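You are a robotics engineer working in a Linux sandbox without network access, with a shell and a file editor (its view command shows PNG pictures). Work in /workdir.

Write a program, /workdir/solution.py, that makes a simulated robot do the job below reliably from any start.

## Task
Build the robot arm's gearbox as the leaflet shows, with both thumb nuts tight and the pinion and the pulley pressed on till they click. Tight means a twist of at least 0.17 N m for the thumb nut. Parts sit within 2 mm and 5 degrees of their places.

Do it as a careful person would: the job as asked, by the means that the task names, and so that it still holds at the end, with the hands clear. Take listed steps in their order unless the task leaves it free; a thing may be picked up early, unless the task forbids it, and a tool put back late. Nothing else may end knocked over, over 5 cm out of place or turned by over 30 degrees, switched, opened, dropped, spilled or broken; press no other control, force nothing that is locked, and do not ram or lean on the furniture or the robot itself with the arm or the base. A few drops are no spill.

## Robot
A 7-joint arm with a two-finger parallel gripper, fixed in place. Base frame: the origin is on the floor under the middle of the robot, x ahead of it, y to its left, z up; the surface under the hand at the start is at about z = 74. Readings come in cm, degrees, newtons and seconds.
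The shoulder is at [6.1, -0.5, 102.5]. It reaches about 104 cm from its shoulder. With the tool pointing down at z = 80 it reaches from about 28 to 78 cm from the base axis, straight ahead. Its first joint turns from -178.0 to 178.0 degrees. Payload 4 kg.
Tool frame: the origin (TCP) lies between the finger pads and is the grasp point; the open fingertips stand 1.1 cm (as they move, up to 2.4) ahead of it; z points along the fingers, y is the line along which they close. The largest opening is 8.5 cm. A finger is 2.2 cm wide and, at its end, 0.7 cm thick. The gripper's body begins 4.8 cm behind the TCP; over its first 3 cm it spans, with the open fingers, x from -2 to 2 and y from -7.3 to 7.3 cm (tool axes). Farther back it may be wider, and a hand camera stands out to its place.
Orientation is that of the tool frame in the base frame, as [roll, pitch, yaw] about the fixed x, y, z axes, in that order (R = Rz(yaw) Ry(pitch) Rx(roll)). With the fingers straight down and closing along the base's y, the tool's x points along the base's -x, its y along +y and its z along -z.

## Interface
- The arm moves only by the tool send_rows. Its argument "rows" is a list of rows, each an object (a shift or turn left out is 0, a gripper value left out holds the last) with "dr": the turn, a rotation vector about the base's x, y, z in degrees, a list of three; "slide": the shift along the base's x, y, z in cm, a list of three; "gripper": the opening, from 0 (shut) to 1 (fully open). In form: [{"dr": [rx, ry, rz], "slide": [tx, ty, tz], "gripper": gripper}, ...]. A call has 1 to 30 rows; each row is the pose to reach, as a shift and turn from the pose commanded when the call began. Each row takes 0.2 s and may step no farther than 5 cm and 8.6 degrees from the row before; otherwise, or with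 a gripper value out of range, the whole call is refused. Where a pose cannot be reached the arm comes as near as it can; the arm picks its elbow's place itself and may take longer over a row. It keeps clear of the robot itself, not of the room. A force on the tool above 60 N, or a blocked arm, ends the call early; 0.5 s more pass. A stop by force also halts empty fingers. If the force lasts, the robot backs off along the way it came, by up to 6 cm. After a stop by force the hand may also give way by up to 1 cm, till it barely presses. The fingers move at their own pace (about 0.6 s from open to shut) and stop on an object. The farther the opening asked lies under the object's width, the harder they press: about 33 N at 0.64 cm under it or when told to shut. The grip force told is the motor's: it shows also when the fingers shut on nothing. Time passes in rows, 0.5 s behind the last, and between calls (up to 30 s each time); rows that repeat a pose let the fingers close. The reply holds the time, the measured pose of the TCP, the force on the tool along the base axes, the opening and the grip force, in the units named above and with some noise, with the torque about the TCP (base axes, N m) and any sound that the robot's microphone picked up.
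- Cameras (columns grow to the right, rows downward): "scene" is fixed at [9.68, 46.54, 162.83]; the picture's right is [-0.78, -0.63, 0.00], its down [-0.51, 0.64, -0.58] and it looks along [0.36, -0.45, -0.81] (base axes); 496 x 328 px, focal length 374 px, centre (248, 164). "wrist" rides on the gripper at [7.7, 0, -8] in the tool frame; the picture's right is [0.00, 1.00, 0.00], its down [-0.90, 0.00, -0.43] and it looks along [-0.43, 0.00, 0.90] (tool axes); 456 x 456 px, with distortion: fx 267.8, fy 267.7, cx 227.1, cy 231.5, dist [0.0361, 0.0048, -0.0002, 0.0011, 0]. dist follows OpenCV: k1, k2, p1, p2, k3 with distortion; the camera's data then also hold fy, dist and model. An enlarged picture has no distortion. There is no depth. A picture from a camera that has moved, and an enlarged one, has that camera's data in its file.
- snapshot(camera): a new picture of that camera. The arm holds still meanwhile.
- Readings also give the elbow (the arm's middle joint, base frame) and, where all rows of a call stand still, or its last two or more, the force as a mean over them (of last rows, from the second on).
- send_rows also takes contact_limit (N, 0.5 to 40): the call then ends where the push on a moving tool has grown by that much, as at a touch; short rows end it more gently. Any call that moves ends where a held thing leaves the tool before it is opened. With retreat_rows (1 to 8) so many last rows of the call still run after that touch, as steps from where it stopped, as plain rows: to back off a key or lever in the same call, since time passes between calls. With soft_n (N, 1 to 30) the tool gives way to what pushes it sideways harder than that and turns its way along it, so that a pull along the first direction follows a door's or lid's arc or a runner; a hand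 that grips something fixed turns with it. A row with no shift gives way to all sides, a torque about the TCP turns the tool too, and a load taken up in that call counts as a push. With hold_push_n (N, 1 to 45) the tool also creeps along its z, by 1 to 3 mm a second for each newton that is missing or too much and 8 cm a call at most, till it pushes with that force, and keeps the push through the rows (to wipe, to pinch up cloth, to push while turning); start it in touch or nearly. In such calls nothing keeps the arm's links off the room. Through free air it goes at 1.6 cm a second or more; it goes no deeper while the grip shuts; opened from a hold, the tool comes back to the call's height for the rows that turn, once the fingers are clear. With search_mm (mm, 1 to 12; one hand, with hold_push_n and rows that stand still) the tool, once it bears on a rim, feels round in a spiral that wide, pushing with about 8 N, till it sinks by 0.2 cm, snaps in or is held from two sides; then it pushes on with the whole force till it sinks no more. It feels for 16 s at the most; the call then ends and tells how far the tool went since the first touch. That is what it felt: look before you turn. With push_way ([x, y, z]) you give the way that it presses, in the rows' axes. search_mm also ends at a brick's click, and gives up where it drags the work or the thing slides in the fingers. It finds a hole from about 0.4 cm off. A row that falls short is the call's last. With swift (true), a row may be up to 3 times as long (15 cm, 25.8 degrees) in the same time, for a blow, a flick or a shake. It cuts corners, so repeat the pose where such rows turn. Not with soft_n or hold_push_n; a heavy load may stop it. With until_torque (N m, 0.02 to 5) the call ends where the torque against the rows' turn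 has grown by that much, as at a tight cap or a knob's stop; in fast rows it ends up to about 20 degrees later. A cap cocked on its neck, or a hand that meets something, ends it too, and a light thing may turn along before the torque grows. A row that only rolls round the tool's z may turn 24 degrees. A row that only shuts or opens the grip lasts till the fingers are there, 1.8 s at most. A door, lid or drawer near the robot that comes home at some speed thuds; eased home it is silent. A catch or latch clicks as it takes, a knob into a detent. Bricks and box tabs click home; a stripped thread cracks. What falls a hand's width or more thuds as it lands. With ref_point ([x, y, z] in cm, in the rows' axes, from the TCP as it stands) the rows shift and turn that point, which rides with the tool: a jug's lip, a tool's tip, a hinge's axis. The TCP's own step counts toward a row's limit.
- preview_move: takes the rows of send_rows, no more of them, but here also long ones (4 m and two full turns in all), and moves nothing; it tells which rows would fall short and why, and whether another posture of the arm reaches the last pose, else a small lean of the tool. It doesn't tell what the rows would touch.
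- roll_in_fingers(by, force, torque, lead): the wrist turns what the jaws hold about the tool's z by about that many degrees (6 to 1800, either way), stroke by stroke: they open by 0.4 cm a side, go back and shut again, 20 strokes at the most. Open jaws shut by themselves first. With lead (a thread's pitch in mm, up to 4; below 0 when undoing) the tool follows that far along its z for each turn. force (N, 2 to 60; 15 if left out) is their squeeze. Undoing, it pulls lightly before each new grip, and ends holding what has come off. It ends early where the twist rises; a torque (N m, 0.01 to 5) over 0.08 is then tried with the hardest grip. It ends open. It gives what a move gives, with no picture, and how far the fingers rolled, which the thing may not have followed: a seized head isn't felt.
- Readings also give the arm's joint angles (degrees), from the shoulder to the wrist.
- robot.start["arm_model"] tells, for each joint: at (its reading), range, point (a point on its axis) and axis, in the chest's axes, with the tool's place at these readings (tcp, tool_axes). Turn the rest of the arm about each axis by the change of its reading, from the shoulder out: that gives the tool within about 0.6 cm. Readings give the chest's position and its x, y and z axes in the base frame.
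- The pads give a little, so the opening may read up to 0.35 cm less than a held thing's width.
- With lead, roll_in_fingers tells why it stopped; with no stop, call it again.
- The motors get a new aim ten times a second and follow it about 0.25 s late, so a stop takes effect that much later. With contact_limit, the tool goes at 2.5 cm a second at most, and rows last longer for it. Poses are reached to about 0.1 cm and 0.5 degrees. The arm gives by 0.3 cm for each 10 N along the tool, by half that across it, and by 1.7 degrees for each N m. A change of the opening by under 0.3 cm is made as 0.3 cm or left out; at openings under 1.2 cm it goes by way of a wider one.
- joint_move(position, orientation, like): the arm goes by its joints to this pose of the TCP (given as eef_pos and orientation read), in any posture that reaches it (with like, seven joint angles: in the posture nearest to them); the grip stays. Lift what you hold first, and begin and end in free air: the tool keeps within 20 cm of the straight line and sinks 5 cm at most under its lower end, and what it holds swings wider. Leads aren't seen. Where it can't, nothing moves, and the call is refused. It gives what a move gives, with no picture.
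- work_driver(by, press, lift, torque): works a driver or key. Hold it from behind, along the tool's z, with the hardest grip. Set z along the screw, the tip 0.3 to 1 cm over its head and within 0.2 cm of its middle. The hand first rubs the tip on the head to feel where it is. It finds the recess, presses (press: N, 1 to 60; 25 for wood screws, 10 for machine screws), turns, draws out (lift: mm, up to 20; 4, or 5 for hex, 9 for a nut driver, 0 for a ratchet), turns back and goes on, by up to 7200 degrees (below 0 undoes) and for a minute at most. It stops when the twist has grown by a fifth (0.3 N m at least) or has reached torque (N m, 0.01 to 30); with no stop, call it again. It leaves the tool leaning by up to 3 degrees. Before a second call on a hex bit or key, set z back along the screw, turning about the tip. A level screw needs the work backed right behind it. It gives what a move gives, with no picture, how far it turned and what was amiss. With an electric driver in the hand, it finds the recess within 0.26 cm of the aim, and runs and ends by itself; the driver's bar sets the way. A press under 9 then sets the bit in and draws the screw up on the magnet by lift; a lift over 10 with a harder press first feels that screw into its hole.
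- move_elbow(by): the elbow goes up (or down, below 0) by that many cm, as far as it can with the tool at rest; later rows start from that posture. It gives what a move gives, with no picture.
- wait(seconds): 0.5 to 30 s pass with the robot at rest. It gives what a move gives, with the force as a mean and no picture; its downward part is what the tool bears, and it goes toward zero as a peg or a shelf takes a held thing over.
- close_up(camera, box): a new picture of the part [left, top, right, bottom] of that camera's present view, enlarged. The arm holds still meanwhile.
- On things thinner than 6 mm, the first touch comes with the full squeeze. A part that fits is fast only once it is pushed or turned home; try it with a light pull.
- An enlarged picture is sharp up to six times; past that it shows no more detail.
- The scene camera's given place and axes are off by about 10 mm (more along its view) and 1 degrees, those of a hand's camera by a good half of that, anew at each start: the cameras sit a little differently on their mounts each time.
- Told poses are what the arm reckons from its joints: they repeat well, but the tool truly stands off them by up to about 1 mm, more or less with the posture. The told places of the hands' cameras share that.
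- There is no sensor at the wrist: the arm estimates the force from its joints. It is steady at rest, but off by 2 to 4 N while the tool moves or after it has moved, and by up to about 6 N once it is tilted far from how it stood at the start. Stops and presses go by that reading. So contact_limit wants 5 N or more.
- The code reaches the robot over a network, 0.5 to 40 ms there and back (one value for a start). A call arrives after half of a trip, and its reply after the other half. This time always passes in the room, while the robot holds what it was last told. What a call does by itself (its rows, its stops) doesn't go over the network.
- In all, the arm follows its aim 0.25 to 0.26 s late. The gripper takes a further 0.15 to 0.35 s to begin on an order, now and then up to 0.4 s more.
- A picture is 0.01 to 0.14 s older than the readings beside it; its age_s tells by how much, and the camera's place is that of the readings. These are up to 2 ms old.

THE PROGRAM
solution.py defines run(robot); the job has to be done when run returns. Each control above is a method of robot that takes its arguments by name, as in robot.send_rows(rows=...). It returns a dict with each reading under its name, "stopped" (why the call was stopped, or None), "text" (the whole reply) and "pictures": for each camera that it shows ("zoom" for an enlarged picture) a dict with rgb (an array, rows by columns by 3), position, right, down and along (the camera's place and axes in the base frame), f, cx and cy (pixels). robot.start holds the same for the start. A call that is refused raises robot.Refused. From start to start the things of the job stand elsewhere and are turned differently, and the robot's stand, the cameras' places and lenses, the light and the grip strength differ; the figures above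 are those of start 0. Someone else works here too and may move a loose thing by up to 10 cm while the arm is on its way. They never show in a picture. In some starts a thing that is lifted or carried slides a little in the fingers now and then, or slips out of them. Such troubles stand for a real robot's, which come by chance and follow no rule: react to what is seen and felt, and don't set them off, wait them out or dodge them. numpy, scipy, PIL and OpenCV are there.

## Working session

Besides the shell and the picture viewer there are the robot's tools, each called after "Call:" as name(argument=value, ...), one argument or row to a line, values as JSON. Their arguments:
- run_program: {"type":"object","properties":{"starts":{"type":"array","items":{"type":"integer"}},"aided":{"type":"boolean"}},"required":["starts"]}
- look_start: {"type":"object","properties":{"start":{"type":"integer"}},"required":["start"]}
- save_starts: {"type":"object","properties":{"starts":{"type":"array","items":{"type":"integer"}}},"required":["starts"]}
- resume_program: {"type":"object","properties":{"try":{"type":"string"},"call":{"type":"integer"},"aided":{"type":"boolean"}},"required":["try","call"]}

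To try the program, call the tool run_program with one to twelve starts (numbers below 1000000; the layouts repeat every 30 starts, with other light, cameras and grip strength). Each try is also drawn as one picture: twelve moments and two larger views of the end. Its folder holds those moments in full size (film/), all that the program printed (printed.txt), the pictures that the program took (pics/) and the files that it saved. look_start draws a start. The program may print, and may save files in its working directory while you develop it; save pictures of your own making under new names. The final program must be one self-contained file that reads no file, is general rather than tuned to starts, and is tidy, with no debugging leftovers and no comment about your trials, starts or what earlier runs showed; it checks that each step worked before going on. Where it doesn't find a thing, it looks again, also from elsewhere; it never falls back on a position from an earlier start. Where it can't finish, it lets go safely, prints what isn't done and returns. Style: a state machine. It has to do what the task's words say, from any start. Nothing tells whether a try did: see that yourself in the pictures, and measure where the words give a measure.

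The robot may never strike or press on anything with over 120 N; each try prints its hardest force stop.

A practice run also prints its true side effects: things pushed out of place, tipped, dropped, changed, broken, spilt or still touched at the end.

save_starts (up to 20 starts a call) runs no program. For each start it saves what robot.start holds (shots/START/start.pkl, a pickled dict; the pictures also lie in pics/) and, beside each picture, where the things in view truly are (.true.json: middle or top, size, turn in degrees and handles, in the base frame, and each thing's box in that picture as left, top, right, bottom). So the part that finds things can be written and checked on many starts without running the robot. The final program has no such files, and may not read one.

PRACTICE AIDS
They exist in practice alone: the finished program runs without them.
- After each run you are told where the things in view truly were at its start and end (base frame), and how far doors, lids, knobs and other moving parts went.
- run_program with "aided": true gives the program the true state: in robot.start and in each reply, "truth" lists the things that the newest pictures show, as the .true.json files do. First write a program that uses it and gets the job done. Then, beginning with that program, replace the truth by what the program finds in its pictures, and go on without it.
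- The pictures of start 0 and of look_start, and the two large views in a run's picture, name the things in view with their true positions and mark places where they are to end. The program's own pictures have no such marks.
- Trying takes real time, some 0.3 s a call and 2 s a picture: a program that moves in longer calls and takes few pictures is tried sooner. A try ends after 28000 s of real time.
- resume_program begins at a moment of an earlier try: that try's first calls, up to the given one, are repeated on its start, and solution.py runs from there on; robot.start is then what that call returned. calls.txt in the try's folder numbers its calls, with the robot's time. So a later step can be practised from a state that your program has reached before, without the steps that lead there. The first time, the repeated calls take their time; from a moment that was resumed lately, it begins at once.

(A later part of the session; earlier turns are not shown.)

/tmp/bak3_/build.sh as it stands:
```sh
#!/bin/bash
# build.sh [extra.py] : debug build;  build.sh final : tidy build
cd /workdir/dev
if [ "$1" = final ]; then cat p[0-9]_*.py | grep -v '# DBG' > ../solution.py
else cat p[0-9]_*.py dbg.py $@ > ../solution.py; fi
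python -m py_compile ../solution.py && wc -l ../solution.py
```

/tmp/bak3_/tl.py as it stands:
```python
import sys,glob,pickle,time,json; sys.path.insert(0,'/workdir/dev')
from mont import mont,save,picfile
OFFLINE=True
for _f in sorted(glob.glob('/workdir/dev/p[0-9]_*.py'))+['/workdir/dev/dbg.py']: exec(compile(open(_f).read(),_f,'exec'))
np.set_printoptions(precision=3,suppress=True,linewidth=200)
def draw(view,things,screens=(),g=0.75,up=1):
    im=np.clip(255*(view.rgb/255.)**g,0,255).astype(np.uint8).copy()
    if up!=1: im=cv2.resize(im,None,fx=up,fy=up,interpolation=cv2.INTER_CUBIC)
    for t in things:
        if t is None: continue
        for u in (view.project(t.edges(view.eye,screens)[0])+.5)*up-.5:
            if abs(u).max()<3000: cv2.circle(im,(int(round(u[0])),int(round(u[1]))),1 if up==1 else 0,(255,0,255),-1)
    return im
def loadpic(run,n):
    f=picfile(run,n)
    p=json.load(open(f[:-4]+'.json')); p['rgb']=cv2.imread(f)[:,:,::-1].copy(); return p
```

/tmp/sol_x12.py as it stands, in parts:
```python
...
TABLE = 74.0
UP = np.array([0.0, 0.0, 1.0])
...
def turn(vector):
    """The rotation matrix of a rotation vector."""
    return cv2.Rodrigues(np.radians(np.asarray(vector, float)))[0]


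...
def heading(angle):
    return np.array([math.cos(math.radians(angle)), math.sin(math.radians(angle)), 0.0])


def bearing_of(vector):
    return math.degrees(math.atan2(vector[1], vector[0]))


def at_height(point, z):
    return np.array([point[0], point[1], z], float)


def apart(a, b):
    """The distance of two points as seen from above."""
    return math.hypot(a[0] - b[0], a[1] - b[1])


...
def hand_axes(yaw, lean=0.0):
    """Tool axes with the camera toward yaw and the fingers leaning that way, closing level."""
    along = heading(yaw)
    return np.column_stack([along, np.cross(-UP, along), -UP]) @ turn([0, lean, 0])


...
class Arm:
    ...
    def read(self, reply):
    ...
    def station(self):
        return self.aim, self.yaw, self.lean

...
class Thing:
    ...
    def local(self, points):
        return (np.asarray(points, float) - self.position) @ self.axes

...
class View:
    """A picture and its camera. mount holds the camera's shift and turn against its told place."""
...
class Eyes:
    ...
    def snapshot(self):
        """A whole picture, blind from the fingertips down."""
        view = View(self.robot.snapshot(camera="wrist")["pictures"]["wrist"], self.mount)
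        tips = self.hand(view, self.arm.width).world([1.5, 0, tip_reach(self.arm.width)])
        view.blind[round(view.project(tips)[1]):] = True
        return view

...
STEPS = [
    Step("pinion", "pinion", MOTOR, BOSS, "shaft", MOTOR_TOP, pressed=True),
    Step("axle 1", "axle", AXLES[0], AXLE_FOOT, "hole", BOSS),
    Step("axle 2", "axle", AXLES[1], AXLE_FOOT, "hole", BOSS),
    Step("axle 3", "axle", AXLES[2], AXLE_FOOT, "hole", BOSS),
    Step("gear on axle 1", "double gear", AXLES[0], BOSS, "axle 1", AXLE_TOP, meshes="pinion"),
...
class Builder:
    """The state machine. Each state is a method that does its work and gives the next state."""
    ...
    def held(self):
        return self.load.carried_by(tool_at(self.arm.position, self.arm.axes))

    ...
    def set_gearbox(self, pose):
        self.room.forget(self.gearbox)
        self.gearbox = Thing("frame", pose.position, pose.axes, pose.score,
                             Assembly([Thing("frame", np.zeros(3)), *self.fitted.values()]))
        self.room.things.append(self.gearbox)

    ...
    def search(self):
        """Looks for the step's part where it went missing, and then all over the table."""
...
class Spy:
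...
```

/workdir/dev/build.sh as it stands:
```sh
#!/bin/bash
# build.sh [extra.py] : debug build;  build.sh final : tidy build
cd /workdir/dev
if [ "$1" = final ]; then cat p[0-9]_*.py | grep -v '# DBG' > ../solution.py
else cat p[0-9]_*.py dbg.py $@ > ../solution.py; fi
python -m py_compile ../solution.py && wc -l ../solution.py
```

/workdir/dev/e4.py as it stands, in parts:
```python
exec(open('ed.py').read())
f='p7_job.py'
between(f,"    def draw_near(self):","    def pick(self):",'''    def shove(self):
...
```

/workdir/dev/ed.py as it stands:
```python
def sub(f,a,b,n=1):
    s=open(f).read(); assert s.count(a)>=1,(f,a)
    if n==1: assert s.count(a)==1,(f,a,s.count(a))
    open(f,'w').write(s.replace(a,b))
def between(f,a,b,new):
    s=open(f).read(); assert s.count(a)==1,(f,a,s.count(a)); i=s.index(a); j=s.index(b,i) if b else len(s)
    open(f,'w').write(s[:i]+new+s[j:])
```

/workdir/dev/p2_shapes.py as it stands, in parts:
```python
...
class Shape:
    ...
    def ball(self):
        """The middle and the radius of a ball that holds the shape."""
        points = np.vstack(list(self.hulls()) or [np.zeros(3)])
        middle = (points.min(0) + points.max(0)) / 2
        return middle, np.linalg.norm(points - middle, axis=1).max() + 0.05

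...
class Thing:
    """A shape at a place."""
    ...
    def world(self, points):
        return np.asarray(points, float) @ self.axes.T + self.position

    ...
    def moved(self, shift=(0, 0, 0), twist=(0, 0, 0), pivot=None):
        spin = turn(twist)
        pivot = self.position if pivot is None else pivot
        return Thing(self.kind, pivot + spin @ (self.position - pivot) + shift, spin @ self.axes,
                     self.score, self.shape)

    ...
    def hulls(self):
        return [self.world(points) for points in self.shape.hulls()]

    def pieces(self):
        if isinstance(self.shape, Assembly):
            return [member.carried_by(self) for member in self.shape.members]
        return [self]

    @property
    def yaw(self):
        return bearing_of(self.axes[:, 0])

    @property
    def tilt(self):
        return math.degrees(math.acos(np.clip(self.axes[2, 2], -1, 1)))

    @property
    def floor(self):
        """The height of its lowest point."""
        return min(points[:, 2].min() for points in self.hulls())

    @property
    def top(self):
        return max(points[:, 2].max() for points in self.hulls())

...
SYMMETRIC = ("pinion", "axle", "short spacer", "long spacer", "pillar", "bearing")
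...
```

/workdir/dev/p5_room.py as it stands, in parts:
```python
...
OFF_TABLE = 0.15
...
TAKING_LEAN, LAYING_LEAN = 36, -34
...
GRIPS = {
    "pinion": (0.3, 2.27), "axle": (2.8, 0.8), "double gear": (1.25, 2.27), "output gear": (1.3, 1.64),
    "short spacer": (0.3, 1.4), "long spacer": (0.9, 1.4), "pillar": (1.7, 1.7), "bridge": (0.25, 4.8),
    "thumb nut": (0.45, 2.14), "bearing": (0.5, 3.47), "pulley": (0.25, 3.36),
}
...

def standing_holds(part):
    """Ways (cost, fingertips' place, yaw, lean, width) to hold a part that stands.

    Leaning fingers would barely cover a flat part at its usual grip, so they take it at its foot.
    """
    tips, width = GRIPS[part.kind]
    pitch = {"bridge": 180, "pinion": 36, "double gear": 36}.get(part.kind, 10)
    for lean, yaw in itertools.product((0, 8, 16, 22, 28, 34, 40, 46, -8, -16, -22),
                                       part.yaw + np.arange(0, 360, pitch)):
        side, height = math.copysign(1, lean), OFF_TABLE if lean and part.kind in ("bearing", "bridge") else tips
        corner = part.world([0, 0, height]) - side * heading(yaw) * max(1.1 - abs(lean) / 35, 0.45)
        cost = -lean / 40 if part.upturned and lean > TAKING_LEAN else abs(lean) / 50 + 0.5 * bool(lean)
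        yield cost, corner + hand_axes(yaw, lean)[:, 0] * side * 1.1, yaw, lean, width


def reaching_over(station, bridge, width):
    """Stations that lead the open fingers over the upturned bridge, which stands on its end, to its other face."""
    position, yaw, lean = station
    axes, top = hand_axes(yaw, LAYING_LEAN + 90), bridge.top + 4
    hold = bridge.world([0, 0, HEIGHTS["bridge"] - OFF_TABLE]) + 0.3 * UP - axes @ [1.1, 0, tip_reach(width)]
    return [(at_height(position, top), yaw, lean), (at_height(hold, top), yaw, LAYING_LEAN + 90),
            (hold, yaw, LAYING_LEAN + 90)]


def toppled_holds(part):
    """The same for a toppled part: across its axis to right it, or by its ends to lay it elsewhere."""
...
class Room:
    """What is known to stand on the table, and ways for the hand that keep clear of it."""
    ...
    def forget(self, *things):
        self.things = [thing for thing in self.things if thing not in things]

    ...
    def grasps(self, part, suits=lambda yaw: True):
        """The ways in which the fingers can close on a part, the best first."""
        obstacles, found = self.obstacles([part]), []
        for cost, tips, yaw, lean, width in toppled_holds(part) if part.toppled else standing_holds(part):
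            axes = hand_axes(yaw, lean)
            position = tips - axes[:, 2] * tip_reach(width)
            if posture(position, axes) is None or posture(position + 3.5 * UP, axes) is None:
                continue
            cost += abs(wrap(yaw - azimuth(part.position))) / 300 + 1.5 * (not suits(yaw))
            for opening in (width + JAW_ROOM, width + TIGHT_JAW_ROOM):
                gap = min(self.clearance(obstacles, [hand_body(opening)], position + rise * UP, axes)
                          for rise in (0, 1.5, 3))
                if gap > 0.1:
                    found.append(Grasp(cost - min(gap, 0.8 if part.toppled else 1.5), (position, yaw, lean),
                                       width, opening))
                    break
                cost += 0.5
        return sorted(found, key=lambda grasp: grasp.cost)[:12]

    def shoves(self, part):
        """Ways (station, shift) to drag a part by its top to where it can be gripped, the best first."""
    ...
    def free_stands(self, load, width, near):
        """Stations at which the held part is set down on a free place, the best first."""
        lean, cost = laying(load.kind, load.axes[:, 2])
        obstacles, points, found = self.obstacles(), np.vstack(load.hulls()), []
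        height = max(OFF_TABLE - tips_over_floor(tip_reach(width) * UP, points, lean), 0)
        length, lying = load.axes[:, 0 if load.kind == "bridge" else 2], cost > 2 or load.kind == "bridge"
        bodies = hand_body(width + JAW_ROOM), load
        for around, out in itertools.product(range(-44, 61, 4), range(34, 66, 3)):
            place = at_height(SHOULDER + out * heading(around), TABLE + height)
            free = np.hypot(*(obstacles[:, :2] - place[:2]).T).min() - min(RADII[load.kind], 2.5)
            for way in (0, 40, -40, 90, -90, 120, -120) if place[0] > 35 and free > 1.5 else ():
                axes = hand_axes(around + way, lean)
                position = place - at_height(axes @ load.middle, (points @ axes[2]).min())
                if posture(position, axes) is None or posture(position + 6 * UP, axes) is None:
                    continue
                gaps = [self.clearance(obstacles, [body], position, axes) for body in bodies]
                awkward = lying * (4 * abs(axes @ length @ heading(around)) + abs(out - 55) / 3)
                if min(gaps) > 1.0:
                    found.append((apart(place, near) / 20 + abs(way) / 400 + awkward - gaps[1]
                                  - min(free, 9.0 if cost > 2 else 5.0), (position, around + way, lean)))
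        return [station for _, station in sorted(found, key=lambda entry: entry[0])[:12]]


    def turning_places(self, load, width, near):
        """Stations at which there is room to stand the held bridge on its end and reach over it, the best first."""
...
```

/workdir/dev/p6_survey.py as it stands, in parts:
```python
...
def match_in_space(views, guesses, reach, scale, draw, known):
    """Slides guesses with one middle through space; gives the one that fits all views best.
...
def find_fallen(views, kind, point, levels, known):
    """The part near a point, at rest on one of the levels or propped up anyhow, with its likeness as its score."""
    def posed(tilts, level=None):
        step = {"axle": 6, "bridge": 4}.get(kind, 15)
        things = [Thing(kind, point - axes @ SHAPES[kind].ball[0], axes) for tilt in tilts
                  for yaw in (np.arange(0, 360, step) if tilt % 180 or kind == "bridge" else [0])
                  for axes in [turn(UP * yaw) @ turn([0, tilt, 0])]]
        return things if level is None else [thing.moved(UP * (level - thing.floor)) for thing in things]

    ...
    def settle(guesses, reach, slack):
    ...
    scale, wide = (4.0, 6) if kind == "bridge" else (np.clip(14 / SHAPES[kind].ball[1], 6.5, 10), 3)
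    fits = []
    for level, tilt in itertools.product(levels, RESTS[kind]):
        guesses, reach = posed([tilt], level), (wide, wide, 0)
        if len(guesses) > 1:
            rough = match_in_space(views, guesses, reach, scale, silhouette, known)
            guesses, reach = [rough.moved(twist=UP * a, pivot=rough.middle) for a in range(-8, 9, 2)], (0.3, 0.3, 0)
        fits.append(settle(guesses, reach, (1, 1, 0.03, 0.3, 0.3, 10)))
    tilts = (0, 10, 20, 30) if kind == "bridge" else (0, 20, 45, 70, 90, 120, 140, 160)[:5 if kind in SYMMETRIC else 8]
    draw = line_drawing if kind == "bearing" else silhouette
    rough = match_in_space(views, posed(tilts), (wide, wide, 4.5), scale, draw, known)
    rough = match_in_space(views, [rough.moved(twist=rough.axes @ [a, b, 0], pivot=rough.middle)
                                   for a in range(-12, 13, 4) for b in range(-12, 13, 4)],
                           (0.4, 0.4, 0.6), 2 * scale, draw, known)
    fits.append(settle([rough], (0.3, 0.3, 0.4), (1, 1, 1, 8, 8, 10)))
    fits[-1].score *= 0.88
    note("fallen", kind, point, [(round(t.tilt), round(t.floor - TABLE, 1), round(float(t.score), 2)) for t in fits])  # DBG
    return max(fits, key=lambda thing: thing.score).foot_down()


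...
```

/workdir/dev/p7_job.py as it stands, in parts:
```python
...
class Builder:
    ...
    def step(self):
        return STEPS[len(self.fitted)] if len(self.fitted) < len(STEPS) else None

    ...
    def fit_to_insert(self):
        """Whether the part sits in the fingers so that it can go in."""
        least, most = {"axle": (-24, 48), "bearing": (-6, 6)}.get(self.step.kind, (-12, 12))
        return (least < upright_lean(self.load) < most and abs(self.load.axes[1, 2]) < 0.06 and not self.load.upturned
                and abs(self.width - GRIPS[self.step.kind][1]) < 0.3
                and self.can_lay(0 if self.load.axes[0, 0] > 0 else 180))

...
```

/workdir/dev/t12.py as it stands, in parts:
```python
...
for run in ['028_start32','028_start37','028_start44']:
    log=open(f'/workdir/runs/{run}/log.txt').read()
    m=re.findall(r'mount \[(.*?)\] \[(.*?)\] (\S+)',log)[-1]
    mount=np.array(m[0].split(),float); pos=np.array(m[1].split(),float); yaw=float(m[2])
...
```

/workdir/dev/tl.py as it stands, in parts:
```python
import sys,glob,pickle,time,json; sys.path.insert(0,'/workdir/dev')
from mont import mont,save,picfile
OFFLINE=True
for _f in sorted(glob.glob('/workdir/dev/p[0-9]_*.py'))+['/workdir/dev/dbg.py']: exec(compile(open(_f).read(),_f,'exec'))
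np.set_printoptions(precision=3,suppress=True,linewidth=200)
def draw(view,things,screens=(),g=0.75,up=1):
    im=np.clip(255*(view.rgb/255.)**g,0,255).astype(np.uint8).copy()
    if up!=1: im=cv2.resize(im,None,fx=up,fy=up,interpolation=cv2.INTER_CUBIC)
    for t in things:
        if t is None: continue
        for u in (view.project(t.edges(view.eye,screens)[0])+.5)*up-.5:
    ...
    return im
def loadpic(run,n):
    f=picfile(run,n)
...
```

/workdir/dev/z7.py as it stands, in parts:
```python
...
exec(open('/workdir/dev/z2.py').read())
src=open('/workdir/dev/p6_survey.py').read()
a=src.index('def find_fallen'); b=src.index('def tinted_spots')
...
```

```bash
cd /workdir/runs; for d in 042_* 046_* 03[0-9]_* 04[01]_*; do [ -f $d/log.txt ] && continue; echo "$d: $(cat $d/printed.txt | tr '\n' '|' | cut -c1-330)"; done; cat ../dev/d1.py | head -40; ls ../dev/e[1-5].py; cat ../dev/e5.py
```

```text
042_start80: The gearbox is built.|
042_start81: axle 3: stopped in row 13: the held thing left the tool; the commanded pose is now the measured one|bearing: stopped in row 21: the held thing left the tool; the commanded pose is now the measured one|bearing: the bearing is nowhere to be seen|bearing: the bearing is nowhere to be seen|bearing: the bearing is nowhere to be seen|
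042_start82: The gearbox is built.|
042_start83: gear on axle 1: the fingers missed the double gear|The gearbox is built.|
042_start84: thumb nut 2: the gearbox was not where it had been|The gearbox is built.|
042_start85: spacer on axle 3: stopped in row 10: the held thing left the tool; the commanded pose is now the measured one|The gearbox is built.|
042_start86: gear on axle 1: stopped in row 8: the held thing left the tool; the commanded pose is now the measured one|spacer on axle 1: the fingers missed the short spacer|The gearbox is built.|
042_start87: pinion: the pinion is not where it was|axle 1: stopped in row 3: the held thing left the tool; the commanded pose is now the measured one|pillar 2: stopped in row 12: the held thing left the tool; the commanded pose is now the measured one|pulley: stopped in row 13: the held thing left the tool; the commanded pose is now the mea
042_start88: spacer on axle 1: stopped in row 10: the held thing left the tool; the commanded pose is now the measured one|The gearbox is built.|
042_start89: spacer on axle 3: the fingers missed the long spacer|The gearbox is built.|
042_start90: The gearbox is built.|
042_start91: The gearbox is built.|
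046_start100: pinion: the pinion is not where it was|The gearbox is built.|
046_start101: The gearbox is built.|
046_start102: The gearbox is built.|
046_start111: The gearbox is built.|
046_start92: The gearbox is built.|
046_start93: bridge: the fingers could not get round the bridge|bearing: stopped in row 7: the held thing left the tool; the commanded pose is now the measured one|The gearbox is built.|
046_start94: pinion: the fingers missed the pinion|output gear: stopped in row 1: the held thing left the tool; the commanded pose is now the measured one|pillar 2: stopped in row 9: the held thing left the tool; the commanded pose is now the measured one|The gearbox is built.|
046_start95: gear on axle 2: the fingers missed the double gear|The gearbox is built.|
046_start96: thumb nut 2: the fingers missed the thumb nut|The gearbox is built.|
046_start97: gear on axle 2: the fingers missed the double gear|bridge: stopped in row 4: the held thing left the tool; the commanded pose is now the measured one|bridge: the fingers could not get round the bridge|bearing: the bearing stands proud|bearing: the bearing is not at its place|bearing: the bearing stands proud|bearing: the bearing
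046_start98: spacer on axle 1: stopped in row 15: the held thing left the tool; the commanded pose is now the measured one|output gear: stopped in row 10: the held thing left the tool; the commanded pose is now the measured one|bridge: the bridge met something on its way down|bridge: the fingers could not get round the bridge|bridge: the fin
046_start99: The gearbox is built.|
031_start35: [56.54, 17.19, 87.8] [179.9, 0.1, -9.4] [0.33, -0.11, 0.03] 3.24|open ccw yaw [-7.3, -5.2, -3.5, -1.6, 0.7, 2.5]|open ccw Mz  [-0.03, 0.02, 0.01, 0.02, -0.03, -0.07]|open cw yaw [0.6, -1.3, -3.1, -5.5, -7.2, -9.2]|open cw Mz  [-0.02, -0.07, -0.06, -0.06, -0.07, -0.11]|shut cw yaw [-11.3, -13.1, -15.0, -17.0, -19.2, -21.0, -23.2,
032_start35: open thirds [-0.024 -0.066  0.046] sd 0.026 F [-0.9, -1.8, -0.4] z 87.81 yaw -39.3 []|    nut [(110.0, [56.6, 17.2, 85.6])] frame [159.0]|open thirds [0.055 0.054 0.034] sd 0.024 F [-1.4, -2.3, 0.9] z 87.8 yaw -39.3 []|    nut [(110.0, [56.6, 17.2, 85.6])] frame [159.0]|shut from -120 thirds [0.049 0.    0.021] sd 0.022 F [-1.0,
033_start35: start nut [110.0] frame [159.0] hand -9.4 [56.54, 17.19, 87.8] Mz 0.03 None []|loosened nut [-154.0] frame [159.0] hand 20.2 [56.55, 17.18, 87.79] Mz -0.06 None []|roll 0.09 nut [120.0] frame [159.0] hand -66.9 [56.54, 17.2, 87.78] Mz 0.03 the twist at the wrist rose to the torque asked for ['fingers rolled: 71.0']|roll 0.13 nut
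035_start42: start nut [-130.0, -130.0] hand -24.9 the twist ['olled: 373.0', 'strokes: 5']|hard roll nut [-133.0, -133.0] hand -175.5  ['rolled: 60.0', 'strokes: 1']|hard roll nut [-133.0, -133.0] hand -121.4 the twist ['rolled: 17.0', 'strokes: 2']|hard roll nut [-134.0, -134.0] hand -164.6  ['rolled: 60.0', 'strokes: 2']|hard roll nut [-1
037_start20: The gearbox is built.|
037_start21: thumb nut 1: the fingers missed the thumb nut|bearing: stopped in row 8: the held thing left the tool; the commanded pose is now the measured one|The gearbox is built.|
037_start22: pinion: the pinion is not where it was|pinion: the fingers could not get round the pinion|The gearbox is built.|
037_start23: The gearbox is built.|
037_start24: The gearbox is built.|
037_start25: The gearbox is built.|
037_start26: The gearbox is built.|
037_start27: spacer on axle 2: stopped in row 4: the held thing left the tool; the commanded pose is now the measured one|spacer on axle 2: the fingers missed the short spacer|spacer on axle 2: the fingers could not get round the short spacer|spacer on axle 2: the fingers could not get round the short spacer|spacer on axle 2: the fingers cou
037_start28: gear on axle 2: the fingers missed the double gear|The gearbox is built.|
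037_start29: The gearbox is built.|
038_start27: clock: 307.3|eef_pos: [78.18, -13.94, 76.55]|orientation: [179.9, -47.1, 32.4]|force: [-0.3, -1.2, -1.7]|moment: [0.24, -0.59, 0.44]|width: 2.01|finger_force: 0.0|joint angles: [-27.0, 64.2, -1.5, 73.4, -73.0, 39.6, 117.5]|elbow: [39.49, -17.7, 120.81]|joints allow a turn about the tool's z of: [290.0, -150.0]|chest position: [-
from d0 import *
for i,d in enumerate(D):
    t=d['t']; out=[]
    for p in d['views'][:3]:
        v=View(p,d['mount']); c=np.array(t['centre']); u=v.project(c); r=int(0.3*v.scale(c))
        P=v.tone[int(u[1])-r:int(u[1])+r,int(u[0])-r:int(u[0])+r].reshape(-1,3); m=np.median(P,0); b=np.median(v.tone.reshape(-1,3),0)
        out.append('%5.2f %5.2f %5.2f'%(m[0]-m[1],m[2]-m[1],m.max()-b.max()))
    print(i,d['kind'].ljust(13),str(t['tilt']).rjust(3),' | '.join(out),' bg %.2f %.2f %.2f'%(b[0]-b[1],b[2]-b[1],b.max()))
../dev/e1.py
../dev/e2.py
../dev/e3.py
../dev/e4.py
../dev/e5.py
exec(open('ed.py').read())
f='p5_room.py'
between(f,"    def shoves(self, part):","    def free_stands(self",'''    def shoves(self, part):
        """Ways (station, shift) to drag a part by its top to where it can be gripped, the best first."""
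        obstacles, top, stations, found = self.obstacles([part]), at_height(part.middle, part.top), [], []

        def free(position, yaw, lean):
            return all(posture(place, hand_axes(yaw, lean)) is not None
                       and self.clearance(obstacles, [hand_body(0)], place, hand_axes(yaw, lean)) > 0.25
                       for place in (position, position + 2.5 * UP))

        for lean, edge in ((0, 0), (0, 1), (0, -1), (12, -1), (-12, 1), (24, -1), (-24, 1), (36, -1), (46, -1)):
            for yaw in azimuth(top) + np.array(sorted(range(-150, 151, 10), key=abs)):
                stations.append((top - hand_axes(yaw, lean) @ [1.1 * edge, 0, tip_reach(0)], yaw, lean))
        stations = [station for station in stations if free(*station)]
        for distance, way in itertools.product((2.5, 4.5, 7.0), range(0, 360, 30)):
            path = np.outer(np.linspace(0, distance, 6), heading(way))
            gaps = [self.clearance(obstacles, [part], shift, np.eye(3)) for shift in path]
            if gaps[1] < min(gaps[0], 0.3) or min(gaps[2:]) < 0.3:
                continue
            station = next(((position, yaw, lean) for position, yaw, lean in stations
                            if all(free(position + shift, yaw, lean) for shift in path[::-2])), None)
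            grasps = station and self.grasps(part.moved(path[-1]))
            if grasps:
                rolling = np.linalg.norm(np.cross(part.axes[:, 2], heading(way))) * part.toppled
                found.append((grasps[0].cost + distance / 6 + rolling - gaps[-1] / 6, station, path[-1]))
        return [entry[1:] for entry in sorted(found, key=lambda entry: entry[0])]

''')
```

```bash
cd /workdir/dev; cat > /tmp/e.py <<'E'
exec(open('ed.py').read())
f='p2_shapes.py'
sub(f,'''    @property
    def middle(self):
        return self.world(self.shape.ball[0])
''','''    @property
    def on_edge(self):
        """Whether it is the bridge, resting on a long edge."""
        return self.kind == "bridge" and abs(self.axes[2, 1]) > 0.5

    @property
    def middle(self):
        return self.world(self.shape.ball[0])
''')
f='p6_survey.py'
sub(f,'''    def posed(tilts, level=None):''','''    def posed(tilts, level=None, about=(0, 1, 0)):''')
sub(f,'''turn(UP * yaw) @ turn([0, tilt, 0])]]''','''turn(UP * yaw) @ turn(tilt * np.array(about))]]''')
between(f,'''    tilts = (0, 10, 20, 30) if kind == "bridge" else''','''    note("fallen"''','''    if kind == "bridge":
        families, slide = [posed((0, 10, 20, 30)), posed((35, 65, 90), about=(1, 0, 0))], (2.4, 2.4, 0.9)
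    else:
        families, slide = [posed((0, 20, 45, 70, 90, 120, 140, 160)[:5 if kind in SYMMETRIC else 8])], (0.3, 0.3, 0.4)
    draw = line_drawing if kind == "bearing" else silhouette
    for guesses in families:
        rough = match_in_space(views, guesses, (wide, wide, 4.5), scale, draw, known)
        rough = match_in_space(views, [rough.moved(twist=rough.axes @ [a, b, 0], pivot=rough.middle)
                                       for a in range(-12, 13, 4) for b in range(-12, 13, 4)],
                               (0.4, 0.4, 0.6), 2 * scale, draw, known)
        fits.append(settle([rough], slide, (1, 1, 1, 8, 8, 10)))
        fits[-1].score *= 0.88
''')
E
python /tmp/e.py
cat > z8.py <<'E'
# bridge dumps through find_fallen
import sys
exec(open('/workdir/dev/tl.py').read())
from multiprocessing import Pool
def note(*a): LOG.append(a)
LOG=[]
def load(f):
    vs,kind,point,levels,known,T=pickle.load(open(f,'rb'))
    views=[]
    for v in vs:
        v=dict(v); v['rgb']=cv2.imdecode(v['png'],1); views.append(View(v,np.zeros(6)))
    known=[Thing(k,p,a) for k,p,a in known]
    return views,kind,point,levels,known,T
def one(f):
    cv2.setNumThreads(1)
    views,kind,point,levels,known,T=load(f)
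    if kind!='bridge': return None
    t=time.process_time()
    p=find_fallen(views,kind,point,[l for l in levels if abs(l+1-point[2])<2.5],known)
    return f.split('runs/')[1],np.round(point,1),p.middle.round(1),round(p.tilt),round(p.yaw),p.on_edge,p.upturned,round(float(p.score),2),[(t['centre'],t['tilt'],t['yaw']) for t in T],[x[2] for x in LOG[-1][3]],round(time.process_time()-t,1),p
if __name__=='__main__':
    with Pool(os.cpu_count()) as P:
        for r in P.imap(one,sys.argv[1:]):
            if r: print(*r[:-1],flush=True)
E
nproc; R=/workdir/runs; timeout 560 python z8.py $R/048_start8/e4[5-9]*.pkl $R/048_start8/e5[0-3]*.pkl $R/048_start0/e4[89]*.pkl $R/048_start0/e5[0-7]*.pkl
```

```text
2
048_start8/e455.pkl [52.9 29.1 75. ] [53.4 28.9 76.4] 62 -172 True False 0.89 [([53.3, 28.9, 76.4], 62, -172.0)] [0.45, 0.38, 0.89] 22.2
048_start8/e462.pkl [53.5 66.2 75. ] [59.4 63.1 74.5] 0 -2 False True 0.08 [([53.3, 28.9, 76.4], 62, -172.0)] [0.08, 0.05, 0.06] 19.7
048_start8/e470.pkl [50.8 35.  81.3] [53.4 28.9 76.4] 62 -172 True False 0.91 [([53.3, 28.9, 76.4], 62, -172.0)] [0.27, 0.15, 0.91] 22.5
048_start8/e477.pkl [55.8 34.6 81.3] [53.4 28.9 76.4] 61 -172 True False 0.93 [([53.3, 28.9, 76.4], 62, -172.0)] [0.25, 0.24, 0.93] 22.4
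048_start8/e484.pkl [45.9 35.4 81.3] [48.1 38.2 78.5] 63 -4 True True 0.29 [([53.3, 28.9, 76.4], 62, -172.0)] [0.21, 0.2, 0.29] 22.5
048_start8/e496.pkl [78.3 49.2 75. ] [77.3 54.9 78.2] 86 -92 True False 0.47 [([53.3, 28.9, 76.4], 62, -172.0)] [0.43, 0.39, 0.47] 20.1
048_start8/e505.pkl [50.5 28.2 75. ] [53.4 28.9 76.5] 62 -172 True False 0.91 [([53.3, 28.9, 76.4], 62, -172.0)] [0.41, 0.42, 0.91] 22.2
048_start8/e517.pkl [40.9 35.8 81.3] [48.2 37.9 79.1] 54 176 True True 0.29 [([53.3, 28.9, 76.4], 62, -172.0)] [0.22, 0.25, 0.29] 22.2
048_start8/e534.pkl [63.  31.5 75. ] [56.9 29.4 76.4] 62 -172 True True 0.57 [([53.3, 28.9, 76.4], 62, -172.0)] [0.31, 0.3, 0.57] 22.2
048_start0/e483.pkl [66.5  2.5 74.5] [65.7  2.5 77.6] 17 180 False False 0.92 [([65.6, 2.4, 77.6], 18, 180.0)] [0.29, 0.92, 0.32] 22.3
048_start0/e496.pkl [65.5  2.7 74.5] [65.7  2.5 77.6] 17 180 False False 0.91 [([65.6, 2.4, 77.6], 18, 180.0)] [0.26, 0.91, 0.24] 23.8
048_start0/e506.pkl [65.9  1.1 74.5] [65.7  2.5 77.6] 17 180 False False 0.87 [([65.6, 2.4, 77.6], 18, 180.0)] [0.24, 0.87, 0.25] 23.9
048_start0/e519.pkl [65.6  2.5 74.5] [65.7  2.5 77.6] 17 180 False False 0.93 [([65.6, 2.4, 77.6], 18, 180.0)] [0.22, 0.93, 0.24] 23.9
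048_start0/e530.pkl [66.   1.2 74.5] [65.7  2.5 77.6] 17 180 False False 0.89 [([65.6, 2.4, 77.6], 18, 180.0)] [0.25, 0.89, 0.25] 23.9
048_start0/e540.pkl [65.9  4.  74.5] [65.7  2.5 77.6] 17 180 False False 0.93 [([65.6, 2.4, 77.6], 18, 180.0)] [0.26, 0.93, 0.25] 24.1
048_start0/e553.pkl [65.5  2.6 74.5] [65.7  2.5 77.6] 17 180 False False 0.94 [([65.6, 2.4, 77.6], 18, 180.0)] [0.28, 0.94, 0.24] 24.3
048_start0/e564.pkl [66.   1.1 74.5] [65.7  2.5 77.6] 17 180 False False 0.92 [([65.6, 2.4, 77.6], 18, 180.0)] [0.26, 0.92, 0.25] 23.8
048_start0/e573.pkl [65.8  3.9 74.5] [65.7  2.5 77.6] 17 180 False False 0.9 [([65.6, 2.4, 77.6], 18, 180.0)] [0.26, 0.9, 0.28] 24.1
```

```bash
cd /workdir/dev; for f in p*.py; do diff bak8/$f $f; done; grep -c DBG ../solution.py; ls ../runs | tail -3
```

```text
243a244,248
>     def on_edge(self):
>         """Whether it is the bridge, resting on a long edge."""
>         return self.kind == "bridge" and abs(self.axes[2, 1]) > 0.5
> 
>     @property
236c236
<     def posed(tilts, level=None):
---
>     def posed(tilts, level=None, about=(0, 1, 0)):
240c240
<                   for axes in [turn(UP * yaw) @ turn([0, tilt, 0])]]
---
>                   for axes in [turn(UP * yaw) @ turn(tilt * np.array(about))]]
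271c271,274
<     tilts = (0, 10, 20, 30) if kind == "bridge" else (0, 20, 45, 70, 90, 120, 140, 160)[:5 if kind in SYMMETRIC else 8]
---
>     if kind == "bridge":
>         families, slide = [posed((0, 10, 20, 30)), posed((35, 65, 90), about=(1, 0, 0))], (2.4, 2.4, 0.9)
>     else:
>         families, slide = [posed((0, 20, 45, 70, 90, 120, 140, 160)[:5 if kind in SYMMETRIC else 8])], (0.3, 0.3, 0.4)
273,278c276,282
<     rough = match_in_space(views, posed(tilts), (wide, wide, 4.5), scale, draw, known)
<     rough = match_in_space(views, [rough.moved(twist=rough.axes @ [a, b, 0], pivot=rough.middle)
<                                    for a in range(-12, 13, 4) for b in range(-12, 13, 4)],
<                            (0.4, 0.4, 0.6), 2 * scale, draw, known)
<     fits.append(settle([rough], (0.3, 0.3, 0.4), (1, 1, 1, 8, 8, 10)))
<     fits[-1].score *= 0.88
---
>     for guesses in families:
>         rough = match_in_space(views, guesses, (wide, wide, 4.5), scale, draw, known)
>         rough = match_in_space(views, [rough.moved(twist=rough.axes @ [a, b, 0], pivot=rough.middle)
>                                        for a in range(-12, 13, 4) for b in range(-12, 13, 4)],
>                                (0.4, 0.4, 0.6), 2 * scale, draw, known)
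>         fits.append(settle([rough], slide, (1, 1, 1, 8, 8, 10)))
>         fits[-1].score *= 0.88
0
048_start19
048_start5
048_start8
```

```bash
cd /workdir/dev; cat > /tmp/e.py <<'E'
exec(open('ed.py').read())
f='p5_room.py'
between(f,'''def standing_holds(part):''','''def reaching_over(''','''def standing_holds(part):
    """Ways (cost, fingertips' place, yaw, lean, width) to hold a part that stands.

    Leaning fingers would barely cover a flat part at its usual grip, so they take it at its foot.
    The bridge may also be taken off its middle, to be laid where there is more room.
    """
    tips, width = GRIPS[part.kind]
    pitch = {"bridge": 180, "pinion": 36, "double gear": 36}.get(part.kind, 10)
    ways = [(lean, 0) for lean in (0, 8, 16, 22, 28, 34, 40, 46, -8, -16, -22)]
    ways += [(0, along) for along in (2.5, -2.5, 4, -4, 5.5, -5.5) if part.kind == "bridge"]
    for (lean, along), yaw in itertools.product(ways, part.yaw + np.arange(0, 360, pitch)):
        side, height = math.copysign(1, lean), OFF_TABLE if lean and part.kind in ("bearing", "bridge") else tips
        corner = part.world([along, 0, height]) - side * heading(yaw) * max(1.1 - abs(lean) / 35, 0.45)
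        cost = -lean / 40 if part.upturned and lean > TAKING_LEAN else abs(lean) / 50 + 0.5 * bool(lean)
        yield cost + abs(along), corner + hand_axes(yaw, lean)[:, 0] * side * 1.1, yaw, lean, width


''')
sub(f,'''        obstacles, found = self.obstacles([part]), []
        for cost, tips, yaw, lean, width in toppled_holds(part) if part.toppled else standing_holds(part):
''','''        obstacles, found = self.obstacles([part]), []
        holds = [] if part.on_edge else toppled_holds(part) if part.toppled else standing_holds(part)
        for cost, tips, yaw, lean, width in holds:
''')
sub(f,'''        """Ways (station, shift) to drag a part by its top to where it can be gripped, the best first."""
        obstacles, top, stations, found = self.obstacles([part]), at_height(part.middle, part.top), [], []
''','''        """Ways (station, shift) to drag a part by its top to where it can be gripped, the best first.

        A bridge that rests on its edge tips over in the drag.
        """
        obstacles, top, stations, found = self.obstacles([part]), at_height(part.middle, part.top), [], []
        dragged = part
        if part.on_edge:
            top = at_height(part.world([0, math.copysign(2.4, part.axes[2, 1]), 0.5]), part.top)
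            dragged = Thing("bridge", at_height(top, TABLE), turn(UP * part.yaw))
''')
sub(f,'''self.grasps(part.moved(path[-1]))''','''self.grasps(dragged.moved(path[-1]))''')
sub(f,'''        return [station for _, station in sorted(found, key=lambda entry: entry[0])[:12]]


''','''        return [station for _, station in sorted(found, key=lambda entry: entry[0])[:12]]

''')
f='p7_job.py'
sub(f,'''                and abs(self.width - GRIPS[self.step.kind][1]) < 0.3
''','''                and abs(self.width - GRIPS[self.step.kind][1]) < 0.3 and abs(self.load.middle[0]) < 3.2
''')
E
python /tmp/e.py
cat > z9.py <<'E'
exec(open('/workdir/dev/z8.py').read().split("if __name__")[0])
for f in ('048_start11/e417.pkl','048_start8/e455.pkl'):
    f='/workdir/runs/'+f
    views,kind,point,levels,known,T=load(f)
    p=one(f)[-1]
    room=Room(); room.things=known+[p]
    print([(t.kind,t.position.round(1)) for t in known])
    print('part',p.middle,p.tilt,p.yaw,p.on_edge,p.toppled)
    for g in room.grasps(p): print('  grasp',round(g.cost,2),p.local(g.station[0]).round(1),g.station[1:],g.opening)
    room.forget(p)
    for s,sh in room.shoves(p)[:6]: print('  shove',s,sh.round(1),round(bearing_of(sh)))
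E
timeout 400 python z9.py
```

```text
[('rack', array([52.9, -3.8, 74. ])), ('thumb nut', array([42.1, -1.7, 74. ])), ('pulley', array([56.2, 24.6, 74. ])), ('bearing', array([73. , 22.3, 74. ])), ('thumb nut', array([77.3, 14.5, 74. ])), ('frame', array([49.9, 12.8, 74. ])), ('pinion', array([44.6, 14.7, 80.3])), ('axle', array([47.9, 13.5, 79. ])), ('axle', array([51.1, 12.4, 79. ])), ('axle', array([54.3, 11.3, 79. ])), ('double gear', array([47.9, 13.5, 80.3])), ('short spacer', array([51.1, 12.4, 80.3])), ('long spacer', array([54.3, 11.3, 80.3])), ('double gear', array([51.1, 12.4, 81.5])), ('short spacer', array([47.9, 13.5, 82.6])), ('output gear', array([54.3, 11.3, 82.7])), ('pillar', array([41.3, 15.9, 80.2])), ('pillar', array([58.6,  9.7, 80.2]))]
part [53.422 21.391 74.501] 0.2451857419685857 -29.168166557454125 False False
  grasp 3.02 [-2.5 -0.   2.4] (np.float64(-29.168166557454125), 0) 5.3999999999999995
  grasp 3.26 [-2.5 -0.   2.4] (np.float64(150.83183344254587), 0) 5.3999999999999995
  grasp 4.0 [-4.  -0.   2.4] (np.float64(-29.168166557454125), 0) 6.199999999999999
  grasp 4.25 [-4.  -0.   2.4] (np.float64(150.83183344254587), 0) 6.199999999999999
  grasp 5.27 [-5.5 -0.   2.4] (np.float64(-29.168166557454125), 0) 6.199999999999999
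  grasp 5.51 [-5.5 -0.   2.4] (np.float64(150.83183344254587), 0) 6.199999999999999
[('pulley', array([52.5, 23.3, 74. ])), ('frame', array([48.4, 35.2, 74.1])), ('pinion', array([53.9, 34.8, 80.4])), ('axle', array([50.5, 35. , 79.1])), ('axle', array([47.2, 35.3, 79.1])), ('axle', array([43.8, 35.6, 79.1])), ('double gear', array([50.5, 35. , 80.4])), ('short spacer', array([47.2, 35.3, 80.4])), ('long spacer', array([43.8, 35.6, 80.4])), ('double gear', array([47.2, 35.3, 81.6])), ('short spacer', array([50.5, 35. , 82.7])), ('output gear', array([43.8, 35.6, 82.8])), ('pillar', array([57.5, 34.5, 80.3])), ('pillar', array([39.2, 35.9, 80.3]))]
part [53.366 28.923 76.408] 61.58979236632601 -172.05293243030243 True True
  shove (array([52.533, 29.18 , 81.167]), np.float64(52.54001282832177), 0) [7. 0. 0.] 0
  shove (array([52.274, 29.462, 81.167]), np.float64(32.54001282832177), 0) [4.5 0.  0. ] 0
```

```bash
cd /workdir/runs; for r in 048_start8 048_start11; do grep "mount\|leaflet \|STOCK" $r/log.txt | cut -c1-900; done; grep -n "^44[0-8] " 048_start8/calls.txt; grep "^\[44[2-7]\]" 048_start8/replies.txt | cut -c1-120;  grep -n "^40[4-9] " 048_start11/calls.txt; grep "^\[40[5-9]\]" 048_start11/replies.txt | cut -c1-120; head -3 048_start8/calls.txt; grep -A1 "^\[445\]\|^\[446\]" 048_start8/replies.txt | cut -c1-300; grep -A1 "^\[409\]" 048_start11/replies.txt | cut -c1-300
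```

```text
[34] mount [-0.61  0.11 -1.07  0.36  0.35  0.19] [48.44 35.32 74.08] 176.10 [0.01 0.01 0.02 0.02 0.01 0.04 0.01 0.02 0.02]
[34] leaflet 77 [76.63 -0.84 74.  ] -92.06 30.76 185.62
[64] STOCK [('leaflet', [76.6, -0.8]), ('frame', [48.4, 35.3]), ('bridge', [62.5, 13.5]), ('rack', [55.7, -14.9]), ('axle', [56.6, -19.2]), ('axle', [55.7, -14.9]), ('axle', [54.8, -10.6]), ('long spacer', [65.6, -19.3]), ('pillar', [72.8, 1.5]), ('thumb nut', [66.5, -8.0]), ('pillar', [49.6, -25.7]), ('thumb nut', [50.7, -2.6]), ('output gear', [51.2, 3.5]), ('short spacer', [46.1, -7.8]), ('double gear', [51.8, 13.2]), ('bearing', [35.9, 5.7]), ('pulley', [52.5, 23.3]), ('double gear', [34.5, 20.3]), ('unknown', [53.8, 79.0]), ('unknown', [85.0, 47.6]), ('unknown', [86.8, 51.5]), ('unknown', [54.6, 64.7]), ('pinion', [71.7, 21.0]), ('unknown', [82.9, 54.1]), ('unknown', [54.2, 61.8]), ('unknown', [52.1, 52.1]), ('short spacer', [70.5, -12.7]), ('unknown', [75.7, -57.6])]
[33] mount [-0.11  0.65 -1.38  0.3   0.62 -0.04] [49.94 12.81 74.03] -19.55 [0.01 0.02 0.02 0.01 0.02 0.02 0.03 0.03 0.01]
[33] leaflet 99 [81.47  8.43 74.  ] -88.48 29.98 201.53
[64] STOCK [('leaflet', [81.5, 8.4]), ('frame', [49.9, 12.8]), ('bridge', [71.1, 0.8]), ('rack', [52.9, -3.8]), ('axle', [52.4, -8.1]), ('axle', [52.9, -3.8]), ('axle', [53.4, 0.6]), ('pillar', [62.6, -13.8]), ('short spacer', [65.2, 2.2]), ('long spacer', [61.7, -2.1]), ('short spacer', [45.7, -19.1]), ('thumb nut', [42.1, -1.7]), ('pinion', [64.9, 27.5]), ('pulley', [56.2, 24.6]), ('double gear', [48.4, 25.5]), ('pillar', [66.2, 18.8]), ('unknown', [59.8, 70.3]), ('output gear', [68.8, 41.8]), ('double gear', [72.9, 30.6]), ('bearing', [73.0, 22.3]), ('unknown', [84.0, 53.8]), ('unknown', [61.4, 65.2]), ('unknown', [57.1, 56.9]), ('thumb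 nut', [77.3, 14.5]), ('unknown', [77.1, -52.7])]
440:440 840.3 s send_rows
441:441 841.0 s send_rows
442:442 842.6 s send_rows
443:443 842.6 s snapshot
444:444 843.8 s send_rows
445:445 845.5 s send_rows
446:446 845.5 s snapshot
447:447 852.0 s close_up
448:448 852.6 s close_up
[442] send_rows {'rows': (1, {'gripper': 0.0})}
[443] snapshot {'camera': 'scene'}
[444] send_rows {'rows': (1, {'gripper': 0.16})}
[445] send_rows {'rows': (6, {'slide': [-3.2, -2.38, 17.57], 'dr': [7.18, -14.03, 17.48], 'gripper': 1.0})}
[446] snapshot {'camera': 'wrist'}
[447] close_up {'camera': 'wrist', 'box': [93.40632245730413, 91.90796780888235, 169.40632245730413, 167.90796780888235]
404:404 645.1 s send_rows
405:405 646.6 s send_rows
406:406 646.6 s snapshot
407:407 647.7 s send_rows
408:408 649.6 s send_rows
409:409 649.6 s snapshot
[405] send_rows {'rows': (1, {'gripper': 0.0})}
[406] snapshot {'camera': 'scene'}
[407] send_rows {'rows': (1, {'gripper': 0.16})}
[408] send_rows {'rows': (7, {'slide': [-3.84, -1.67, 17.61], 'dr': [0.1, -16.01, 39.23], 'gripper': 1.0})}
[409] snapshot {'camera': 'wrist'}
1 7.9 s joint_move
2 8.6 s send_rows
3 8.6 s snapshot
[445] send_rows {'rows': (6, {'slide': [-3.2, -2.38, 17.57], 'dr': [7.18, -14.03, 17.48], 'gripper': 1.0})}
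    clock: 845.5 | eef_pos: [49.57, 30.73, 110.0] | orientation: [-179.8, -15.8, 35.3] | force: [1.1, 0.6, -1.0] | moment: [-0.15, 0.17, 0.08] | width: 8.51 | finger_force: 0.1 | joint angles: [28.8, 19.2, -8.9, 75.6, 3.4, 69.6, -2.3] | joints allow a turn about the tool's z of: [190.0, -220.0]
[446] snapshot {'camera': 'wrist'}
    taken
[409] snapshot {'camera': 'wrist'}
    taken
```

```bash
cd /workdir/dev; cat > /tmp/g.py <<'E'
import sys,re,pickle,numpy as np
exec(open('/workdir/dev/tl.py').read())
def state(run,dump,missed):
    log=open(f'/workdir/runs/{run}/log.txt').read()
    mount=[float(x) for x in re.search(r'mount \[(.*?)\]',log).group(1).split()]
    m=re.search(r'leaflet \d+ \[(.*?)\] (\S+) (\S+)',log)
    leaf=([float(x) for x in m.group(1).split()],float(m.group(2)),float(m.group(3)))
    stock=eval(re.search(r'STOCK (.*)',log).group(1))
    known=pickle.load(open(f'/workdir/runs/{run}/{dump}','rb'))[4]
    i=[k for k,_,_ in known].index('frame'); fr=Thing(*known[i])
    yaws=[round(Thing(*k).yaw-fr.yaw,1) for k in known[i+1:]]
    rest=[(k,p) for k,p in stock if k in('thumb nut','bearing','pulley')]
    rack=[(p.round(2).tolist(),round(Thing(k,p,a).yaw,1)) for k,p,a in known if k=='rack'] or [([p for k,p in stock if k=='rack'][0]+[74],101.5)]
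    return dict(mount=mount,leaf=leaf,frame=(fr.position.round(3).tolist(),round(fr.yaw,2)),yaws=yaws,rest=rest,rack=rack[0],missed=missed)
S={8:state('048_start8','e455.pkl',[52.99,33.03,88.49]),11:state('048_start11','e417.pkl',[51.28,16.52,88.6])}
open('/workdir/dev/x13.py','w').write('''
# ---- experiment: go on from a dropped bridge
STATES = %r
class Test(Builder):
    def survey(self):
        S = min(STATES.values(), key=lambda s: apart(s['missed'], self.arm.position))
        self.eyes.mount = np.array(S['mount'])
        for step, yaw in zip(STEPS[:12], S['yaws']): self.fitted[step.name] = Thing(step.kind, [step.x, 0, step.seat], turn(UP * yaw))
        p, yaw, tilt = S['leaf']
        self.room.things = [Thing('leaflet', p, turn(UP * yaw) @ turn([-tilt, 0, 0])), Thing('rack', S['rack'][0], turn(UP * S['rack'][1]))]
        self.room.things += [Thing(k, p + [74.0]) for k, p in S['rest']]
        self.set_gearbox(Thing('frame', S['frame'][0], turn(UP * S['frame'][1])))
        self.missed_at = np.array(S['missed'])
        return self.search
    def truth(self):
        return [(t['centre'], t['tilt'], t['yaw']) for t in self.robot.snapshot(camera='wrist').get('truth', []) if 'bridge' in t['name']]
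    def set_down(self):
        note('HELD', self.held().middle, self.held().tilt, self.load.middle, self.truth())
        return Builder.set_down(self)
def run(robot):
    spy = Spy(robot)
    spy.start = {**spy.wait(seconds=0.5), 'pictures': spy.snapshot(camera='wrist')['pictures']}
    try: Test(spy).run()
    except Exception: note(traceback.format_exc()); print('CRASH')
''' % S)
for s in S.values():
    p,yaw,tilt=s['leaf']; t=Thing('leaflet',p,turn(UP*yaw)@turn([-tilt,0,0])); print(t.yaw,t.tilt,t.world([0,0,30]))
print(S)
E
timeout 100 python /tmp/g.py && ./build.sh x13.py
```

```text
-92.06 30.760000000000026 [91.963 -1.392 99.78 ]
-88.48 29.980000000000004 [96.456  8.828 99.986]
{8: {'mount': [-0.61, 0.11, -1.07, 0.36, 0.35, 0.19], 'leaf': ([76.63, -0.84, 74.0], -92.06, 30.76), 'frame': ([48.35, 35.202, 74.084], 175.58), 'yaws': [-179.3, -139.2, -148.5, -156.3, -67.7, -170.2, -159.4, -354.3, -118.1, -175.6, -321.4, -147.8], 'rest': [('thumb nut', [66.5, -8.0]), ('thumb nut', [50.7, -2.6]), ('bearing', [35.9, 5.7]), ('pulley', [52.5, 23.3])], 'rack': ([55.7, -14.9, 74], 101.5), 'missed': [52.99, 33.03, 88.49]}, 11: {'mount': [-0.11, 0.65, -1.38, 0.3, 0.62, -0.04], 'leaf': ([81.47, 8.43, 74.0], -88.48, 29.98), 'frame': ([49.928, 12.798, 74.033], -19.45), 'yaws': [-1.7, 55.8, -37.3, 12.5, -141.7, 0.3, 0.9, 186.9, 29.8, -24.8, -19.9, 9.2], 'rest': [('thumb nut', [42.1, -1.7]), ('pulley', [56.2, 24.6]), ('bearing', [73.0, 22.3]), ('thumb nut', [77.3, 14.5])], 'rack': ([52.89, -3.78, 74.0], 83.3), 'missed': [51.28, 16.52, 88.6]}}
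2397 ../solution.py
```

Call:
resume_program(
  try="048_start11",
  call=409,
  aided=true,
)

```text
start 11: the program ran to its end; ended at 1399 s after 199 calls; force stops 0; side effects: none; picture: runs/049_start11/film.png
truly, at the start (base frame, cm): gearbox frame middle [49.9, 12.8, 80.0], turned -19.0 degrees; steel axle middle [53.3, 0.6, 77.3], turned -97.0 degrees; steel axle middle [52.8, -3.8, 77.3], turned -97.0 degrees; steel axle middle [52.3, -8.1, 77.3], turned -97.0 degrees; double gear middle [48.3, 25.5, 75.1], turned 21.0 degrees; double gear middle [72.7, 30.7, 75.1], turned -19.0 degrees; output gear middle [68.7, 41.8, 76.0], turned -169.0 degrees; short spacer middle [65.2, 2.3, 74.6], turned -30.0 degrees; short spacer middle [45.7, -19.0, 74.6], turned 83.0 degrees; long spacer middle [61.6, -2.1, 75.2], turned -55.0 degrees; pillar middle [66.0, 18.8, 75.8], turned -122.0 degrees; pillar middle [62.5, -13.8, 75.8], turned 162.0 degrees; gearbox bridge middle [70.9, 0.8, 74.5], turned -85.0 degrees; ball bearing middle [72.9, 22.3, 74.5], turned -119.0 degrees; motor pinion middle [64.8, 27.5, 74.7], turned 101.0 degrees; thumb nut middle [42.0, -1.7, 74.7], turned -50.0 degrees
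truly, at the end (base frame, cm): gearbox frame middle [49.9, 12.8, 80.0], turned -19.0 degrees; steel axle middle [47.8, 13.5, 81.9], turned -66.0 degrees; steel axle middle [51.0, 12.4, 81.9], turned -156.0 degrees; double gear middle [47.8, 13.5, 81.4], turned -19.0 degrees; double gear middle [51.0, 12.3, 82.6], turned -49.0 degrees; output gear middle [54.3, 11.2, 84.7], turned 144.0 degrees; pillar middle [41.2, 15.8, 82.0], turned -158.0 degrees; gearbox bridge middle [49.9, 12.7, 84.4], turned -19.0 degrees; ball bearing middle [54.2, 11.2, 84.9], turned -177.0 degrees; motor pinion middle [44.6, 14.6, 81.0], turned 51.0 degrees; thumb nut middle [41.2, 15.8, 85.6], turned -87.0 degrees; thumb nut middle [58.6, 9.7, 85.6], turned 23.0 degrees; belt pulley middle [54.2, 11.2, 86.3], turned 169.0 degrees; axle rack middle [52.8, -3.8, 74.9], turned -97.0 degrees
The gearbox is built.
```

Call:
resume_program(
  try="048_start8",
  call=446,
  aided=true,
)

```text
start 8: the program ran to its end; ended at 1675 s after 209 calls; force stops 0; side effects: none; picture: runs/050_start8/film.png
truly, at the start (base frame, cm): gearbox frame middle [48.4, 35.3, 80.0], turned 176.0 degrees; steel axle middle [54.7, -10.6, 77.3], turned -78.0 degrees; steel axle middle [55.6, -14.9, 77.3], turned -78.0 degrees; steel axle middle [56.5, -19.3, 77.3], turned -78.0 degrees; double gear middle [51.7, 13.2, 75.1], turned 157.0 degrees; double gear middle [34.5, 20.3, 75.1], turned -83.0 degrees; output gear middle [51.1, 3.4, 76.0], turned -75.0 degrees; short spacer middle [46.1, -7.8, 74.6], turned 144.0 degrees; short spacer middle [70.5, -12.7, 74.6], turned -2.0 degrees; long spacer middle [65.4, -19.3, 75.2], turned 134.0 degrees; pillar middle [49.5,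 -25.7, 75.8], turned -123.0 degrees; pillar middle [72.7, 1.4, 75.8], turned 99.0 degrees; gearbox bridge middle [62.3, 13.5, 74.5], turned -95.0 degrees; ball bearing middle [35.8, 5.7, 74.5], turned 112.0 degrees; motor pinion middle [71.6, 21.0, 74.7], turned 140.0 degrees; thumb nut middle [66.4, -7.9, 74.7], turned -15.0 degrees
truly, at the end (base frame, cm): gearbox frame middle [48.2, 35.1, 80.0], turned 175.0 degrees; steel axle middle [50.4, 34.9, 81.9], turned -44.0 degrees; steel axle middle [47.1, 35.3, 81.9], turned -56.0 degrees; double gear middle [47.1, 35.3, 82.6], turned 142.0 degrees; double gear middle [50.4, 35.0, 81.4], turned -110.0 degrees; output gear middle [43.7, 35.5, 84.7], turned -81.0 degrees; pillar middle [39.1, 35.9, 82.0], turned -96.0 degrees; pillar middle [57.4, 34.4, 82.0], turned -41.0 degrees; gearbox bridge middle [48.2, 35.2, 84.4], turned 175.0 degrees; ball bearing middle [43.7, 35.5, 84.9], turned 97.0 degrees; motor pinion middle [53.8, 34.7, 81.0], turned 103.0 degrees; thumb nut middle [39.1, 35.9, 85.6], turned -27.0 degrees; thumb nut middle [57.4, 34.3, 85.6], turned -18.0 degrees; belt pulley middle [43.7, 35.5, 86.3], turned -76.0 degrees
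bridge: the fingers could not get round the bridge
bridge: the fingers could not get round the bridge
The gearbox is built.
```

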